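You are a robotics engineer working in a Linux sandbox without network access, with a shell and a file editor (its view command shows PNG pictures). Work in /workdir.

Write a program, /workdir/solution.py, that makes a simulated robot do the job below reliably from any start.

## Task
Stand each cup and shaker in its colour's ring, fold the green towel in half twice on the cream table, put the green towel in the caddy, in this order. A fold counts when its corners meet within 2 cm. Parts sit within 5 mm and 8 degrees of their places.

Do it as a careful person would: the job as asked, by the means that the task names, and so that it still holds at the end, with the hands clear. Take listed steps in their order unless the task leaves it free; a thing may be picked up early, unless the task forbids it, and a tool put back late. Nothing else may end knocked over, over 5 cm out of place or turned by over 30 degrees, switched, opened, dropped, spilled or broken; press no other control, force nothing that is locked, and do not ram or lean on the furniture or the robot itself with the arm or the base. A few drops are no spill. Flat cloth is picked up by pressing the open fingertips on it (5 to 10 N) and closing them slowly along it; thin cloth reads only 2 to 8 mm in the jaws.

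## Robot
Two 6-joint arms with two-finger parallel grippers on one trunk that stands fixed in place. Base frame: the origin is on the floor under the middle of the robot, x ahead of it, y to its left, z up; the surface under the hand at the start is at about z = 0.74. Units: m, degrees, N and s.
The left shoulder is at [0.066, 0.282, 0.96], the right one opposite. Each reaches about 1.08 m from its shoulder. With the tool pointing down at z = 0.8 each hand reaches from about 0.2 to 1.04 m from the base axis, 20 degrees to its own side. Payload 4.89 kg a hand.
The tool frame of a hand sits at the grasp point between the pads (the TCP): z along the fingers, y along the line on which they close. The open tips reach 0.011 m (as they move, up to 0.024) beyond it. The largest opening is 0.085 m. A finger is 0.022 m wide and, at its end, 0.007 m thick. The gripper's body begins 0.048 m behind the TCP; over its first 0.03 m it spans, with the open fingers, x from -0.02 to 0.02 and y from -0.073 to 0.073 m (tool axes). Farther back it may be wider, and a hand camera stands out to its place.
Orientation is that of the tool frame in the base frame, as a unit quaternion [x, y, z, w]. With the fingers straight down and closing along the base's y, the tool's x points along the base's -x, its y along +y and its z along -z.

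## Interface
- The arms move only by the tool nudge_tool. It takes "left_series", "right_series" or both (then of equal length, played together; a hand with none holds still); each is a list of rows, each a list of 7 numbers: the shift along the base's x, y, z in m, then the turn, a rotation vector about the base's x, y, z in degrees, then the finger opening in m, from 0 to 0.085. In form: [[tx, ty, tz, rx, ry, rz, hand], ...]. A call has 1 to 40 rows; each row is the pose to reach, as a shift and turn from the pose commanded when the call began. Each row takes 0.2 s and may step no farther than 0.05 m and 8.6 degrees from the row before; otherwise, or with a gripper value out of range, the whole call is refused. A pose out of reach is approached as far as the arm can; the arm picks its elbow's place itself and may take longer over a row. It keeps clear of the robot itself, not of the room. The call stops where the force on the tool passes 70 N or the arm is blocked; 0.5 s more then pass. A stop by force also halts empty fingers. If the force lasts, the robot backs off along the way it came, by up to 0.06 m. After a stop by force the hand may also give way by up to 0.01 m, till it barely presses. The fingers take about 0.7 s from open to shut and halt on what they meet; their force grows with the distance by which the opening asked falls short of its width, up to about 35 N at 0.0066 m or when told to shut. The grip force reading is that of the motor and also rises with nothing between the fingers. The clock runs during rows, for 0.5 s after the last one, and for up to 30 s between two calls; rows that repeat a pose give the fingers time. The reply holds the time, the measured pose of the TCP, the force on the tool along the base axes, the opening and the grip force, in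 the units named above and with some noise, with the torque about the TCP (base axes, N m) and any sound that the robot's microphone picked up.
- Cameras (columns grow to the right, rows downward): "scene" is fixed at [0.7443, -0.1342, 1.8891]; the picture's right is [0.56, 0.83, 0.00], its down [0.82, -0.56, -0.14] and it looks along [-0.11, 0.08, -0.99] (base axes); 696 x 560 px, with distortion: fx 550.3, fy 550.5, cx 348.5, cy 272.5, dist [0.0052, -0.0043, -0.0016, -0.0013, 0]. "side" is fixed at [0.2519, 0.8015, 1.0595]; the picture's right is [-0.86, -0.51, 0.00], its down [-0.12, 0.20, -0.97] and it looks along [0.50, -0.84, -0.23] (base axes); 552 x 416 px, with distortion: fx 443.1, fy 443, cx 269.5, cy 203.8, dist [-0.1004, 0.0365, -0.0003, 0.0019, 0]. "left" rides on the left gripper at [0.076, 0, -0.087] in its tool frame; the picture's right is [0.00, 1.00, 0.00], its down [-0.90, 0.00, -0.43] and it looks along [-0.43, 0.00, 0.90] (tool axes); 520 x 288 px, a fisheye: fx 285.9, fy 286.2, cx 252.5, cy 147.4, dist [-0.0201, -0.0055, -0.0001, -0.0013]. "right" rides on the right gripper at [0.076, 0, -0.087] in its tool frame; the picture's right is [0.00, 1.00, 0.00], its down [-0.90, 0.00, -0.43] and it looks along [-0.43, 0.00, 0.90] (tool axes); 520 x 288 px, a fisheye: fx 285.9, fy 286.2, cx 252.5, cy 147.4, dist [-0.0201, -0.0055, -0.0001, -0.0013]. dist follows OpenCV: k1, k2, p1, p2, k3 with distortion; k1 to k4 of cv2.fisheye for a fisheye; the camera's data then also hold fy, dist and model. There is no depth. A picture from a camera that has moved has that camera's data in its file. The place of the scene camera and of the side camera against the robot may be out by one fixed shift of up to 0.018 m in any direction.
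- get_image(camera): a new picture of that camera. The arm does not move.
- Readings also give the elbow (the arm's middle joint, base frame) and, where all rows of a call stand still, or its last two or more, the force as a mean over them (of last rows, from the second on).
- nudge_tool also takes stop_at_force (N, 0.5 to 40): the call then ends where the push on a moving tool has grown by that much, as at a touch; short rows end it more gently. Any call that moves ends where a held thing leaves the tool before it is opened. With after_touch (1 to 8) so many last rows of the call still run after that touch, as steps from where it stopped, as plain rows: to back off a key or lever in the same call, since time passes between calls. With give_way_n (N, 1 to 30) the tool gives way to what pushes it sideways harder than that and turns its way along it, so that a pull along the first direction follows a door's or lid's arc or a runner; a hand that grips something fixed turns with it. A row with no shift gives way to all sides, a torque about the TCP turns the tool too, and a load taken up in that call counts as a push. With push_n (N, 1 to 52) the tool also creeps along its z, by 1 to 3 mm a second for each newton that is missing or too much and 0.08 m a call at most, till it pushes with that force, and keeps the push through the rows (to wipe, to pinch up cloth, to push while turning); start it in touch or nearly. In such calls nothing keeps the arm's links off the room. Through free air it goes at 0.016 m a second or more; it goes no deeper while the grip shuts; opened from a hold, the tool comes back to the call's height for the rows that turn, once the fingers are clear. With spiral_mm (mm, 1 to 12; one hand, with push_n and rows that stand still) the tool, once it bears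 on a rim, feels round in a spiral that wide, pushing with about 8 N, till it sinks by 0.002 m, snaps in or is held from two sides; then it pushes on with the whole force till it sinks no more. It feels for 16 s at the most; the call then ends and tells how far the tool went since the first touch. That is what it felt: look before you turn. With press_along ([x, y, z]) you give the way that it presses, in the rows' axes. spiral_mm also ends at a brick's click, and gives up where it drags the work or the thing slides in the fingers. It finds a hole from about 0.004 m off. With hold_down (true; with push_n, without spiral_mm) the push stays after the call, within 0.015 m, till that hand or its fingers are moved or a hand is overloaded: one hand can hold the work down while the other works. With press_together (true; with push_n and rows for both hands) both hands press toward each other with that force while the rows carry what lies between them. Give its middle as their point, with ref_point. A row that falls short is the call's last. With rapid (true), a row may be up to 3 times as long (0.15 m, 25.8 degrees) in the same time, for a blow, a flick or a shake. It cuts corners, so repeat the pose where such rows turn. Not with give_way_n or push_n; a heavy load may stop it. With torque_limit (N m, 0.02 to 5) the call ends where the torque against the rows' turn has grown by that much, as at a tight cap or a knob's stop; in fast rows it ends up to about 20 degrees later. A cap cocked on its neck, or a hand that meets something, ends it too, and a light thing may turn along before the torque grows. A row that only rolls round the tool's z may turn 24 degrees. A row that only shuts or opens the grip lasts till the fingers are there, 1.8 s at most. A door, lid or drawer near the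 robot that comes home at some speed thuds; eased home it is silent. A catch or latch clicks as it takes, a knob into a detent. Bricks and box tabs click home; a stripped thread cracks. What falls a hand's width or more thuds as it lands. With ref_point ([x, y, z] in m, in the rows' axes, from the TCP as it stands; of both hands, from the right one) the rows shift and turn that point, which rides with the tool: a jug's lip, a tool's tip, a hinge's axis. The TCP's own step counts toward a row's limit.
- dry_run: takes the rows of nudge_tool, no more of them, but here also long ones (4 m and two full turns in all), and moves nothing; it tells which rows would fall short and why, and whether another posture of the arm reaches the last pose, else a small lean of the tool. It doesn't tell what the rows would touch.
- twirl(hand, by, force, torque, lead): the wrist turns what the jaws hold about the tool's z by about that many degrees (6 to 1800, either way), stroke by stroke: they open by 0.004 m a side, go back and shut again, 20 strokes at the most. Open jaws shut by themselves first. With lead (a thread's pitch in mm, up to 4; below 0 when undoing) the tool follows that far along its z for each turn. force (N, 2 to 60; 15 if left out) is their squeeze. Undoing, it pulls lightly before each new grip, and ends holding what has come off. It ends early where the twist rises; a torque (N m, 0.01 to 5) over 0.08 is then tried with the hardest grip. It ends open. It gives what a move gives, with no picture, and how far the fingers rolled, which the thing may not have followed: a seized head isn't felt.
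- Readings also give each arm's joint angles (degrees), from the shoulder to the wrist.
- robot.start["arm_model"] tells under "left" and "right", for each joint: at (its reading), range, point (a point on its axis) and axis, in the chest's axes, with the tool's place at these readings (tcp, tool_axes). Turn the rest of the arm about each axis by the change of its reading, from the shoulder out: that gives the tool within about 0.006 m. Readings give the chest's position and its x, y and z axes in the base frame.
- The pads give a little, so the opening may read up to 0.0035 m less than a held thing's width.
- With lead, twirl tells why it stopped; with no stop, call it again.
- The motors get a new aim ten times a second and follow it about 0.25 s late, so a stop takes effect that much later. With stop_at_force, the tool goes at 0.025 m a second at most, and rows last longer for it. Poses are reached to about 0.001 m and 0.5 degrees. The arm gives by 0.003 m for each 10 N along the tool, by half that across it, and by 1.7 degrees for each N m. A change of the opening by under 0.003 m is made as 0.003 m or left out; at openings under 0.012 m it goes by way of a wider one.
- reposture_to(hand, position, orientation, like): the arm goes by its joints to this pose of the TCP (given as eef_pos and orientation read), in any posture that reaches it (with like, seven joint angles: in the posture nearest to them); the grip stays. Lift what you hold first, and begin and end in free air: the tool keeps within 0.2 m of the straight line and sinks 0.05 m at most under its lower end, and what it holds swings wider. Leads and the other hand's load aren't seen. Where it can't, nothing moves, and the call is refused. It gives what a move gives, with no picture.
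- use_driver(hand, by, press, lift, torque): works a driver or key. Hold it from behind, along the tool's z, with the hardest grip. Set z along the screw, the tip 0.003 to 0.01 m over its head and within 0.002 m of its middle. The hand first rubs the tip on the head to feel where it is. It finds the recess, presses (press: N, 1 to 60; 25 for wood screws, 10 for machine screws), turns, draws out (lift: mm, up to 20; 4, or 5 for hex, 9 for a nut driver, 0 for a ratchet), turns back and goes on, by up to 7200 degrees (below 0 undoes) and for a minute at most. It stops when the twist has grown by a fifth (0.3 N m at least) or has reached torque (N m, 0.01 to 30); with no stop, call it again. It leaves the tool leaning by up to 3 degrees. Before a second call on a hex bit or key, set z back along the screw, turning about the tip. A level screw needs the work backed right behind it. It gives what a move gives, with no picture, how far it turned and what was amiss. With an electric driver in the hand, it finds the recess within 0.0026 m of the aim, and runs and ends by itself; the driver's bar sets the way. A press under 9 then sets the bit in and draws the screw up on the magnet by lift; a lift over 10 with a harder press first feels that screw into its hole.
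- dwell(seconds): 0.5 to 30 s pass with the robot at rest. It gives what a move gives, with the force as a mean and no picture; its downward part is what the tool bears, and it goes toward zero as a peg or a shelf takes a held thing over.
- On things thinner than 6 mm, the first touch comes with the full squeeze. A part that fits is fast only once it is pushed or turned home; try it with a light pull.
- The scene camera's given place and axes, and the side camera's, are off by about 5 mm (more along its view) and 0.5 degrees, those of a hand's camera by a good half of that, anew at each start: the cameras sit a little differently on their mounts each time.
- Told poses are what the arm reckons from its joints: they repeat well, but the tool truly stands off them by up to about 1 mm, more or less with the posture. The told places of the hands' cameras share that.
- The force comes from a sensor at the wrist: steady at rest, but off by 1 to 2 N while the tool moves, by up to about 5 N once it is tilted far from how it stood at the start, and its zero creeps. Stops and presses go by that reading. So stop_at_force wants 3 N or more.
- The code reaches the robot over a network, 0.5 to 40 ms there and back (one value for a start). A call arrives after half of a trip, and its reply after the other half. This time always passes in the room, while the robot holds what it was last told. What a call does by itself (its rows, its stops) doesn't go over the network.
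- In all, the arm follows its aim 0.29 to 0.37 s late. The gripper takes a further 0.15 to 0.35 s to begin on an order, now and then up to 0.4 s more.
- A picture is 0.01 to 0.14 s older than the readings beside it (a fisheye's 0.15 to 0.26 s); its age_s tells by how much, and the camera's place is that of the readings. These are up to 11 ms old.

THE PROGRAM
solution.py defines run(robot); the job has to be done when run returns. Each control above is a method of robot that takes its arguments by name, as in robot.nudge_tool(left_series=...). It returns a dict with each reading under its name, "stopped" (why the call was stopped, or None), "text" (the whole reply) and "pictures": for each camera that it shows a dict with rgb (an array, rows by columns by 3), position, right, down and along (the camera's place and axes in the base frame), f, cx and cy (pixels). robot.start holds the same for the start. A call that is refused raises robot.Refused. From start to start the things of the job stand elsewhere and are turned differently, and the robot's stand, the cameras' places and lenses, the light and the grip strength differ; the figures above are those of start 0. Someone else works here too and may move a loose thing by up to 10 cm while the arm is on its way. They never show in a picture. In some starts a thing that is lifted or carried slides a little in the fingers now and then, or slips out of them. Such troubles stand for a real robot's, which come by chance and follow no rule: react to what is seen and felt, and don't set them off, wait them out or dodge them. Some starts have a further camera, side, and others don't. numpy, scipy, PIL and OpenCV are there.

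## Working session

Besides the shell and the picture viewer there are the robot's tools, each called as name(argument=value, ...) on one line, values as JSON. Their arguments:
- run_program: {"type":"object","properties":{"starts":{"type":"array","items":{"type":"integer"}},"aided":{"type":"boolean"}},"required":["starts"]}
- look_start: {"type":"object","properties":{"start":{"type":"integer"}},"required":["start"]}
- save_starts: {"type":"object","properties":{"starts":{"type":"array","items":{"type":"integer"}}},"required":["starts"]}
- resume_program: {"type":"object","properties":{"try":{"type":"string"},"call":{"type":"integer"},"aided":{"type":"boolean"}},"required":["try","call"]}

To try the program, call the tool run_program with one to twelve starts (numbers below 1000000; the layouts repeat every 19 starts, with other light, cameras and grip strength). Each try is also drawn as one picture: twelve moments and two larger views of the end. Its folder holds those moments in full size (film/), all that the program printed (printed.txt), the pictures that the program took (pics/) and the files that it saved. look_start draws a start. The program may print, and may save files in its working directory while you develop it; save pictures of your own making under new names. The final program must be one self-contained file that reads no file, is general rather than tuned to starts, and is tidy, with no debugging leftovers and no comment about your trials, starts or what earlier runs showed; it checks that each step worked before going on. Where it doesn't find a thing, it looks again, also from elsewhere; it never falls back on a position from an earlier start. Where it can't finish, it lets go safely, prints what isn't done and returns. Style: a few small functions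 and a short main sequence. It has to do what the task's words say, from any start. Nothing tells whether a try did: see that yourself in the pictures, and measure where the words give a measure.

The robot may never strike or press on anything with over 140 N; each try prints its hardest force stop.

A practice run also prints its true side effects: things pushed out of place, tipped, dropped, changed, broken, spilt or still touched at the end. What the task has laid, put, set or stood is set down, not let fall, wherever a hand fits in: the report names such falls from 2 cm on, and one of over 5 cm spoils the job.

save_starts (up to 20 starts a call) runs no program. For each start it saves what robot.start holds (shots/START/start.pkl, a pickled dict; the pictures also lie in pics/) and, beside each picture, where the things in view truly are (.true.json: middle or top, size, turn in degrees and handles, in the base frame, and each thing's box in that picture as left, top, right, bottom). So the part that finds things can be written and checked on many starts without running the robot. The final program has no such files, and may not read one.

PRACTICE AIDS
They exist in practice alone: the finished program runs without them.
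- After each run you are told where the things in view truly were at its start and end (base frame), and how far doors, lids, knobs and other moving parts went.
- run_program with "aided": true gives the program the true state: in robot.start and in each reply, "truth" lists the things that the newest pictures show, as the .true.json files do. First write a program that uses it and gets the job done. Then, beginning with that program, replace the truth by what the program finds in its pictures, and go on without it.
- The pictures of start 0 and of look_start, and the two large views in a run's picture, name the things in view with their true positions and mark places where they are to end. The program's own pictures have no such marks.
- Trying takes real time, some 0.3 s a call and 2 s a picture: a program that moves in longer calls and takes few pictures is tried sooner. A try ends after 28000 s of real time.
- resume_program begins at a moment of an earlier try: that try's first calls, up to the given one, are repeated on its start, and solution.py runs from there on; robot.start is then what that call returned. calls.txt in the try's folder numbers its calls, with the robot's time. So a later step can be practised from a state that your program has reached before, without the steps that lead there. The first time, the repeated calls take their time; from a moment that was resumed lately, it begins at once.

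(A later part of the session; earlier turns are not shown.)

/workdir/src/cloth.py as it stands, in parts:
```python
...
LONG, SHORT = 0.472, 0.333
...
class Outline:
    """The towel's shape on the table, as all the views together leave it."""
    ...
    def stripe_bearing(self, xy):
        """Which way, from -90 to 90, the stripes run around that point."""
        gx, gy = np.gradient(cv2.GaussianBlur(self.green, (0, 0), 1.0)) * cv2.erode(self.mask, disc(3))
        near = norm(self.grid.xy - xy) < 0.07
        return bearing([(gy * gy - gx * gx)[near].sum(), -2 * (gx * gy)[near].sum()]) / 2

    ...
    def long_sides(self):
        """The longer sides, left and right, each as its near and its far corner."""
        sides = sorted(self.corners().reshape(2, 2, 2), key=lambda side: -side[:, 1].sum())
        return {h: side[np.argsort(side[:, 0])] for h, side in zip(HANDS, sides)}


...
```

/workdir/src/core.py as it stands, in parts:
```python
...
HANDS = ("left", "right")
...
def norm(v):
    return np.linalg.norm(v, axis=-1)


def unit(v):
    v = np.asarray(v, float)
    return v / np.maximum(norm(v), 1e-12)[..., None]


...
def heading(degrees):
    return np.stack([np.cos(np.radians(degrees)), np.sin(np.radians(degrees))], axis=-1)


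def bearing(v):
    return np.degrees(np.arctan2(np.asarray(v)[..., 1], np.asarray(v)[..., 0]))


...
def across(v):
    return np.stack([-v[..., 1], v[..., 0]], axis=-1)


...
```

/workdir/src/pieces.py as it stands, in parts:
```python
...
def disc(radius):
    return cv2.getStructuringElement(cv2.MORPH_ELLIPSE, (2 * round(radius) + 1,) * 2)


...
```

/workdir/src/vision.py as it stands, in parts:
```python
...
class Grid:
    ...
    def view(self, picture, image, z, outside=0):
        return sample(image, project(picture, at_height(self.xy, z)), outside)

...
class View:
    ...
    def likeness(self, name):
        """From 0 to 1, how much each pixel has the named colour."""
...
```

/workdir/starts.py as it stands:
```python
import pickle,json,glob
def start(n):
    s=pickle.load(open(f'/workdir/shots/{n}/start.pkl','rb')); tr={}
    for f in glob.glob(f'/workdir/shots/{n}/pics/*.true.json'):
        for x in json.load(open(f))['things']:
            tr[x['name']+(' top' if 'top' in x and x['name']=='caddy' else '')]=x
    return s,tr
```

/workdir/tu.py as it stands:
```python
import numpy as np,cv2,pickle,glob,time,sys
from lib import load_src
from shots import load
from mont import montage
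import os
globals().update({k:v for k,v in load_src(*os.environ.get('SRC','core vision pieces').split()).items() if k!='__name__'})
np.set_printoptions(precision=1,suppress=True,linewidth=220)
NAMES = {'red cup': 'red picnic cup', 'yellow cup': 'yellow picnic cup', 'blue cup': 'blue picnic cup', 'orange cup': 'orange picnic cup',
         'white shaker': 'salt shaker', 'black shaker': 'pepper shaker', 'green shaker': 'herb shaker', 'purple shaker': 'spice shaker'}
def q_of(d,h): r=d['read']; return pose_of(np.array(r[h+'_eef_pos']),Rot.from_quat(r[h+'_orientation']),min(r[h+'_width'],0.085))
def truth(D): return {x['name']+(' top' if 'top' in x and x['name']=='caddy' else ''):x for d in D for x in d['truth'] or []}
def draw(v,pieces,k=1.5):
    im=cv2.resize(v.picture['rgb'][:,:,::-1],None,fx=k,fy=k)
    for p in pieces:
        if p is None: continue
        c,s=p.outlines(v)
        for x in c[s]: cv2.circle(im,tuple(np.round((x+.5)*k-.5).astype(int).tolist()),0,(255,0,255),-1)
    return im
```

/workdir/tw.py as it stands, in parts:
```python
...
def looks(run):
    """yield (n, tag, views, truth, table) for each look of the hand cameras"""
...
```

View /workdir/v/o.png

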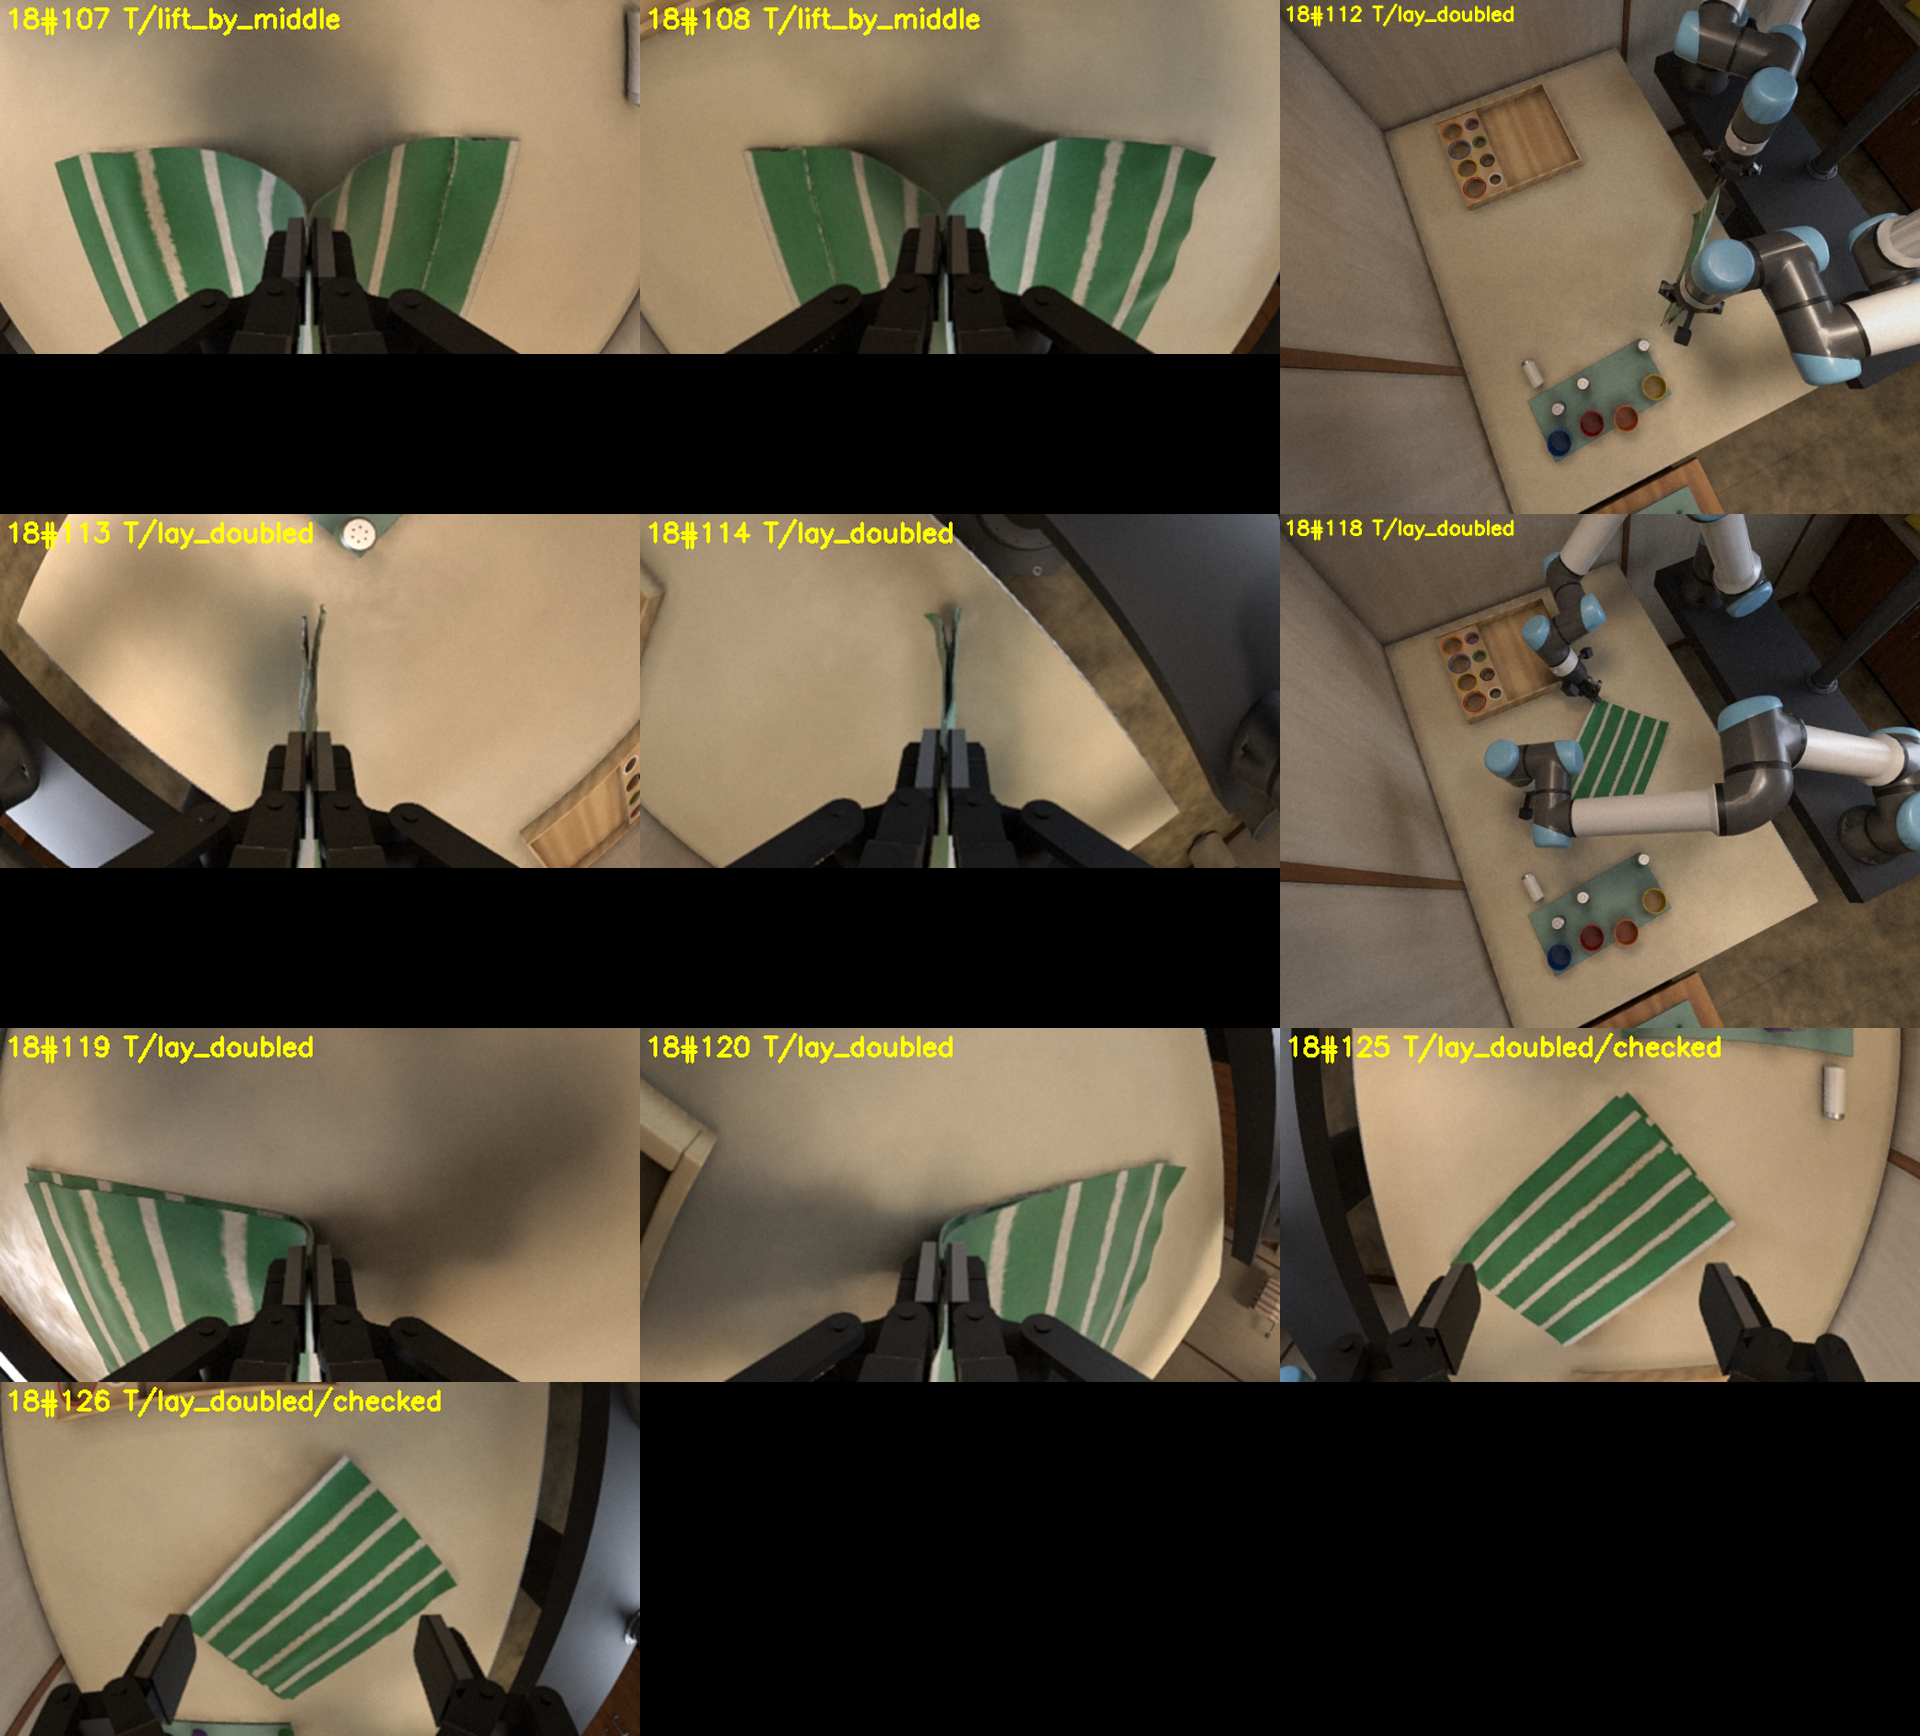

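```bash
cd /workdir && cat > t_skew.py <<'E'
from tw import *
def mm(x): return np.round(1e3*np.asarray(x)).astype(int).tolist()
for run in sorted(glob.glob('runs/027_start*')+glob.glob('runs/026_start*')):
    for n,tag,cams,views,tr,T in looks(run):
        t=tr.get('green towel')
        if cams!=['left','right'] or not t or t['lies_open']<0.8 or 'lift_by' in tag or 'doubled' in tag or 'held' in tag: continue
        c=np.array(t['own_corners'])[:,:2]; near=c[np.argsort(c[:,0])[:2]]; near=near[np.argsort(-near[:,1])]
        V=views(); out=[]
        try:
            for vs in (V,V[:1],V[1:]):
                o=Outline(vs,T); s=o.long_sides(); out.append([mm(s[h][0]-near[i]) for i,h in enumerate(HANDS)])
        except Mishap: continue
        G=o.grid; L=[G.view(v.picture,v.likeness('towel'),0.742) for v in V]; both=np.minimum(*[G.view(v.picture,v.clear,0.742) for v in V])*cv2.dilate(o.mask,disc(10))
        sh=cv2.phaseCorrelate(*[cv2.GaussianBlur(l,(0,0),1.5)*cv2.GaussianBlur(both,(0,0),6) for l in L])
        print(run[5:],n,'both',out[0],'L',out[1],'R',out[2],'shift yx',np.round(2*np.array(sh[0]),1),'%.2f'%sh[1])
E
python3 t_skew.py
```

```text
026_start0 69 both [[-5, 4], [2, 7]] L [[-4, 6], [0, 12]] R [[-1, -4], [2, 0]] shift yx [-8.2  3.4] 0.70
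026_start0 86 both [[-3, -2], [1, 0]] L [[-2, 3], [-2, 6]] R [[0, -7], [0, -4]] shift yx [-8.8  3.6] 0.73
026_start1 67 both [[-4, 1], [1, 2]] L [[-3, 1], [-1, 9]] R [[1, -8], [-1, 0]] shift yx [-4.8  2.8] 0.59
026_start1 83 both [[-1, 0], [4, -1]] L [[0, 0], [1, 3]] R [[8, -6], [1, -3]] shift yx [-3.8  3.1] 0.75
026_start10 68 both [[3, 2], [1, 3]] L [[1, 4], [5, 10]] R [[3, -5], [1, 1]] shift yx [-7.2 -0.6] 0.66
026_start10 84 both [[5, 3], [2, -6]] L [[0, 4], [12, 1]] R [[9, -4], [-1, -10]] shift yx [-7.1 -1.1] 0.82
026_start10 101 both [[2, -1], [2, 5]] L [[0, 3], [10, 8]] R [[2, -5], [2, 1]] shift yx [-7.2 -1. ] 0.55
026_start12 69 both [[-1, -1], [-2, -4]] L [[-2, -1], [2, 2]] R [[-3, -7], [0, -4]] shift yx [-2.5 -1. ] 0.74
026_start12 86 both [[6, -4], [3, -7]] L [[0, -5], [13, -6]] R [[74, -7], [-23, -7]] shift yx [-2.1 -0.2] 0.51
026_start14 70 both [[-2, 39], [2, 1]] L [[-5, 38], [9, 9]] R [[-2, 28], [2, -2]] shift yx [-5.6 -1.1] 0.32
026_start14 87 both [[0, 16], [-2, -6]] L [[-3, 16], [1, 1]] R [[10, 5], [-5, -6]] shift yx [-4.   0.3] 0.36
026_start14 103 both [[1, 1], [1, -3]] L [[-12, 0], [35, 4]] R [[2, -6], [1, -4]] shift yx [-3.7  0.5] 0.54
026_start16 76 both [[-3, 17], [3, 1]] L [[-2, 20], [1, 8]] R [[0, 1], [3, 0]] shift yx [-5.7  1.5] 0.41
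026_start16 92 both [[1, 0], [3, -2]] L [[1, 0], [4, 4]] R [[4, -6], [1, -2]] shift yx [-3.4  0.8] 0.78
026_start2 70 both [[-10, 34], [5, 1]] L [[-8, 36], [0, 9]] R [[-4, 15], [4, -1]] shift yx [-5.4  4.3] 0.43
026_start2 87 both [[-7, 0], [3, -4]] L [[-4, 3], [-3, 3]] R [[43, -9], [-13, -5]] shift yx [-6.6  2.8] 0.42
026_start5 68 both [[-4, 5], [4, 1]] L [[-1, 34], [-5, 7]] R [[49, 78], [-15, 0]] shift yx [-3.6  3.6] 0.47
026_start5 85 both [[-1, 0], [7, -6]] L [[3, 57], [-2, -2]] R [[18, -6], [0, -6]] shift yx [-3.7  4.6] 0.69
026_start6 69 both [[4, 4], [-3, 5]] L [[2, 4], [2, 13]] R [[-1, -1], [-2, 2]] shift yx [-3.1 -0.9] 0.50
026_start6 85 both [[2, -3], [0, -4]] L [[-1, -3], [10, 0]] R [[-1, -2], [1, -6]] shift yx [-3.1 -0.8] 0.68
026_start7 99 both [[0, 2], [-1, 1]] L [[-1, 2], [5, 5]] R [[54, -4], [-19, -2]] shift yx [-3.4 -0.8] 0.37
026_start8 68 both [[-3, 4], [0, 1]] L [[-3, 4], [3, 7]] R [[-5, -2], [1, -1]] shift yx [-5.8 -0.9] 0.45
026_start8 85 both [[2, -3], [0, -3]] L [[2, -2], [0, 3]] R [[2, -7], [0, -5]] shift yx [-5.1 -0.7] 0.56
026_start9 69 both [[-1, 3], [-2, 2]] L [[-2, 3], [0, 7]] R [[0, -5], [-3, -1]] shift yx [-3.6  1. ] 0.77
026_start9 85 both [[2, 0], [-4, -2]] L [[1, 0], [0, 6]] R [[-1, -3], [-2, -1]] shift yx [-4.   1.2] 0.72
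027_start0 67 both [[-7, 2], [2, 4]] L [[-6, 5], [-3, 9]] R [[2, -9], [-1, -3]] shift yx [-9.7  4.4] 0.56
027_start0 83 both [[-6, 0], [0, 1]] L [[-5, 3], [-3, 6]] R [[5, -7], [-3, -4]] shift yx [-8.7  3.8] 0.67
027_start1 68 both [[-4, 4], [1, 5]] L [[-2, 4], [-3, 13]] R [[0, -7], [0, 3]] shift yx [-4.4  3.2] 0.67
027_start1 84 both [[1, 1], [3, -3]] L [[2, 3], [1, 3]] R [[11, -6], [-1, -3]] shift yx [-5.1  2.7] 0.66
027_start11 74 both [[-3, 6], [-1, 1]] L [[-3, 10], [-3, 9]] R [[5, -4], [-4, 0]] shift yx [-6.2  1.6] 0.63
027_start11 91 both [[-1, 0], [2, 1]] L [[0, 4], [-4, 8]] R [[5, -5], [0, 1]] shift yx [-4.5  1.3] 0.70
027_start11 126 both [[-3, 4], [3, 0]] L [[-3, 6], [0, 6]] R [[5, -5], [0, 0]] shift yx [-3.3  2. ] 0.66
027_start15 71 both [[4, 2], [-2, 3]] L [[3, 2], [3, 9]] R [[2, -5], [0, 0]] shift yx [-4.8 -0.3] 0.61
027_start15 89 both [[-1, 4], [-1, -3]] L [[-2, 6], [2, 5]] R [[-4, -3], [0, -8]] shift yx [-5.2 -0.9] 0.72
027_start17 69 both [[0, 3], [-2, 0]] L [[-2, 3], [3, 9]] R [[-4, -3], [-1, -1]] shift yx [-3.7 -0.9] 0.63
027_start17 85 both [[2, 0], [0, -5]] L [[1, 0], [2, 4]] R [[5, -6], [-1, -4]] shift yx [-3.5  0.1] 0.74
027_start18 81 both [[1, 3], [-3, 0]] L [[0, 4], [0, -1]] R [[0, -12], [-2, 1]] shift yx [-3.  -1.2] 0.39
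027_start18 97 both [[6, 6], [-4, -7]] L [[3, 6], [5, -4]] R [[6, 2], [-4, -7]] shift yx [-0.1 -1.1] 0.71
027_start3 72 both [[1, 0], [2, -1]] L [[1, 0], [3, -2]] R [[2, -6], [2, -1]] shift yx [-1.1  0.9] 0.54
027_start3 89 both [[0, -1], [0, 0]] L [[0, -1], [0, -1]] R [[5, -3], [-1, 0]] shift yx [0.1 0.6] 0.78
027_start4 84 both [[-4, 5], [0, -1]] L [[-3, 6], [0, 5]] R [[-2, -1], [0, -1]] shift yx [-5.6  0.4] 0.57
027_start4 100 both [[-3, -4], [0, -7]] L [[-3, -3], [0, -1]] R [[5, -8], [-2, -4]] shift yx [-6.1  1.2] 0.54
027_start5 68 both [[-4, 3], [4, 1]] L [[-3, 4], [-2, 8]] R [[3, -4], [2, 1]] shift yx [-5.2  4.1] 0.52
027_start5 84 both [[-7, 2], [7, -4]] L [[-5, 4], [2, 3]] R [[8, -5], [2, -5]] shift yx [-5.3  3.3] 0.53
027_start5 118 both [[-4, 3], [4, -1]] L [[-19, 3], [45, 7]] R [[65, 0], [-24, -3]] shift yx [-4.4  3.6] 0.39
027_start5 135 both [[-1, 7], [3, 0]] L [[0, 7], [0, 7]] R [[8, 3], [0, 1]] shift yx [-3.5  4.2] 0.53
027_start6 69 both [[2, 9], [-1, 0]] L [[1, 9], [2, 12]] R [[-6, 2], [1, -1]] shift yx [-3.  -0.6] 0.63
027_start6 85 both [[6, -1], [-5, -3]] L [[3, -1], [1, 3]] R [[7, -4], [-6, -5]] shift yx [-3.7 -1.1] 0.51
027_start9 67 both [[-1, 3], [-3, 0]] L [[-2, 3], [-1, 6]] R [[-2, -1], [-2, -2]] shift yx [-4.3  0.9] 0.71
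027_start9 84 both [[1, 2], [1, -8]] L [[-1, -1], [7, 0]] R [[8, -4], [-1, -8]] shift yx [-4.3  0.7] 0.77
```

```bash
cd /workdir && cat > t_skew.py <<'E'
from tw import *
def mm(x): return np.round(1e3*np.asarray(x)).astype(int).tolist()
R=[]
for run in sorted(glob.glob('runs/027_start*')+glob.glob('runs/026_start*')):
    for n,tag,cams,views,tr,T in looks(run):
        t=tr.get('green towel')
        if cams!=['left','right'] or not t or t['lies_open']<0.8 or 'lift_by' in tag or 'doubled' in tag or 'held' in tag: continue
        c=np.array(t['own_corners'])[:,:2]; near,far=[x[np.argsort(-x[:,1])] for x in (c[np.argsort(c[:,0])[:2]],c[np.argsort(c[:,0])[2:]])]
        if abs(norm(near[0]-near[1])-SHORT)>0.012 or abs(norm(far[0]-far[1])-SHORT)>0.012 or np.ptp(norm(far-near))>0.012 or norm(far-near).min()<0.36: continue
        true=bearing(near[0]-near[1]+far[0]-far[1]); V=views(); o=Outline(V,T); s=o.long_sides()
        sp={h:a+0.236*unit(b-a) for h,(a,b) in s.items()}; mid=(sp['left']+sp['right'])/2; al=unit(sp['left']-sp['right'])
        e=[bearing(al), bearing(s['left'][1]+s['right'][1]-s['left'][0]-s['right'][0])+90, bearing(s['left'][1]-s['right'][1]+s['left'][0]-s['right'][0]),
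           np.mean([o.stripe_bearing(mid+k*al)%180 for k in(-0.09,0.09)]), np.mean([o.stripe_bearing(mid+k*al+j*across(al))%180 for k in(-0.085,0.085) for j in (0,0.1)]), bearing(near[0]-near[1]), bearing(far[0]-far[1])]
        u=-across(heading(true)); R.append(np.append(np.radians(np.array(e)-true)*306,[1e3*((mid-near.mean(0))@u-0.236),1e3*((mid-(near.mean(0)+far.mean(0))/2)@u-0.05)]))
        print(run[5:],n,np.round(R[-1]))
print(np.std(R,0),np.mean(R,0))
E
python3 t_skew.py
```

```text
026_start0 86 [ 6. -1.  6. -0.  0.  2. -2. -1. -1.]
026_start1 83 [4. 1. 4. 1. 1. 0. 0. 1. 0.]
026_start10 84 [-2. -3. -4.  1.  1.  1. -1.  3.  3.]
026_start10 101 [ 3.  3.  1.  2.  2.  3. -3.  2.  3.]
026_start12 69 [  4.   9.  -1.   5.   6.   5.  -5.  -2. -49.]
026_start12 86 [-6. -5. -7. -3. -3. -3.  3.  4.  6.]
026_start16 92 [ 2. -2.  2. -1. -0.  0. -0.  2.  1.]
026_start5 85 [ 9. -3.  7. -1. -1.  2. -2.  3.  1.]
026_start6 85 [-2.  4.  0.  2.  2.  0. -0.  1.  1.]
026_start8 85 [-3. -3. -2.  1.  0. -1.  1.  1.  1.]
026_start9 85 [-4.  0. -2.  0. -0.  1. -1. -1. -2.]
027_start0 83 [ 6. -4.  7. -1. -1.  0. -0. -3. -3.]
027_start1 84 [ 3. -2.  5.  0. -0.  0. -0.  2.  1.]
027_start11 91 [ 6. -1.  0. -2. -1.  4. -4.  0. -0.]
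027_start11 126 [ 6. -2.  1. -2. -3. -0.  0. -0. -1.]
027_start15 89 [-2.  5.  1.  5.  5. -2.  2. -1.  0.]
027_start17 85 [-1.  2.  0.  1.  1.  1. -1.  1. -0.]
027_start18 97 [-9.  4. -7.  2.  2. -0.  0.  1.  1.]
027_start3 89 [-0. -2. -0.  1.  1. -0.  0. -0. -0.]
027_start4 100 [ 3.  1.  3.  2.  1. -0.  0. -1. -2.]
027_start5 84 [ 8. -2.  5. -2. -2. -5.  5.  0.  1.]
027_start5 135 [ 2. -3.  4. -4. -4. -1.  1.  1.  1.]
027_start6 85 [-12.   1.  -8.  -1.  -1.  -2.   2.   0.   1.]
027_start9 84 [ 1. -2.  1. -1. -1.  1. -1.  1. -0.]
[ 5.2  3.3  4.1  2.1  2.3  2.   2.   1.7 10. ] [ 0.9 -0.2  0.6  0.2  0.1  0.2 -0.3  0.6 -1.5]
```

```bash
cd /workdir && grep -E '^(==|!!|NOTE|MISHAP|STATE)' runs/027_start13/log.txt | cut -c1-150; for s in 0 1 3 4 5 6 9 11 15 17 18; do echo -n "$s: "; grep -E '^NOTE (tail|ear |span)' runs/027_start$s/log.txt | awk '{printf "%s %s %s; ", $2,($2=="ear"?$5:$3),($2=="tail"?$4:"")}'; grep -m1 -B1 'STATE 0' runs/027_start$s/log.txt | head -0;  echo; done; HALF=0.3 python3 tw.py 4 480 "True" '027_start13'
```

```text
== T/find_towel  
== T/pinch_a_tip   
== T/pinch_a_tip/pinch  {right: } 
== T/take_diagonal  
== T/take_diagonal/take_tail  right 
NOTE tail right 0.9266 0.3885 [0.562, -0.114]
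== T/take_diagonal/take_tail/pinch  {left: } 
NOTE span 0.4394
== T/take_diagonal/take_tail  left 
NOTE tail left 0.6748 0.3376 [0.598, 0.012]
== T/take_diagonal/take_tail/pinch  {right: } 
NOTE span 0.4294
== T/take_diagonal/take_tail  right 
NOTE tail right 0.7433 0.3785 [0.538, -0.122]
== T/take_diagonal/take_tail/pinch  {left: } 
NOTE span 0.4736
== T/take_short_edge  
NOTE ear right 3.7267213 0.925 [-0.046, -0.03] [0.672, -0.23]
NOTE ear2 0.8916 0.2398 [0.672, -0.23]
== T/take_short_edge/pinch  {left: } 
NOTE span 0.2618
== T/lay_flat  0.25 
== T/turn_over   
!! turn_over Mishap the towel lies in a heap
MISHAP the towel lies in a heap
== T/let_go_of_towel  
0: tail left 0.723; span 0.4736 ; ear 0.9246 ; span 0.272 ; 
1: tail left 0.7872; span 0.4736 ; ear 0.9139 ; span 0.2847 ; 
3: tail right 0.7658; span 0.4736 ; ear 0.7506 ; span 0.2862 ; 
4: tail right 0.5898; tail right 0.574; tail right 0.6618; span 0.473 ; ear 0.7671 ; span 0.2823 ; 
5: tail left 0.7057; span 0.4736 ; ear 0.8916 ; span 0.2883 ; 
6: tail left 0.7699; span 0.4732 ; ear 0.8823 ; span 0.2738 ; 
9: tail left 0.7129; span 0.4734 ; ear 0.9044 ; span 0.2854 ; 
11: tail left 0.7376; span 0.4736 ; ear 0.9163 ; span 0.2885 ; 
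15: tail right 0.7496; span 0.473 ; ear 0.7647 ; span 0.2848 ; 
17: tail left 0.7573; span 0.4736 ; ear 0.9159 ; span 0.2845 ; 
18: tail right 0.8974; span 0.4731 ; ear 0.7195 ; ear 0.7036 ; ear 0.736 ; span 0.1958 ; 
11
```

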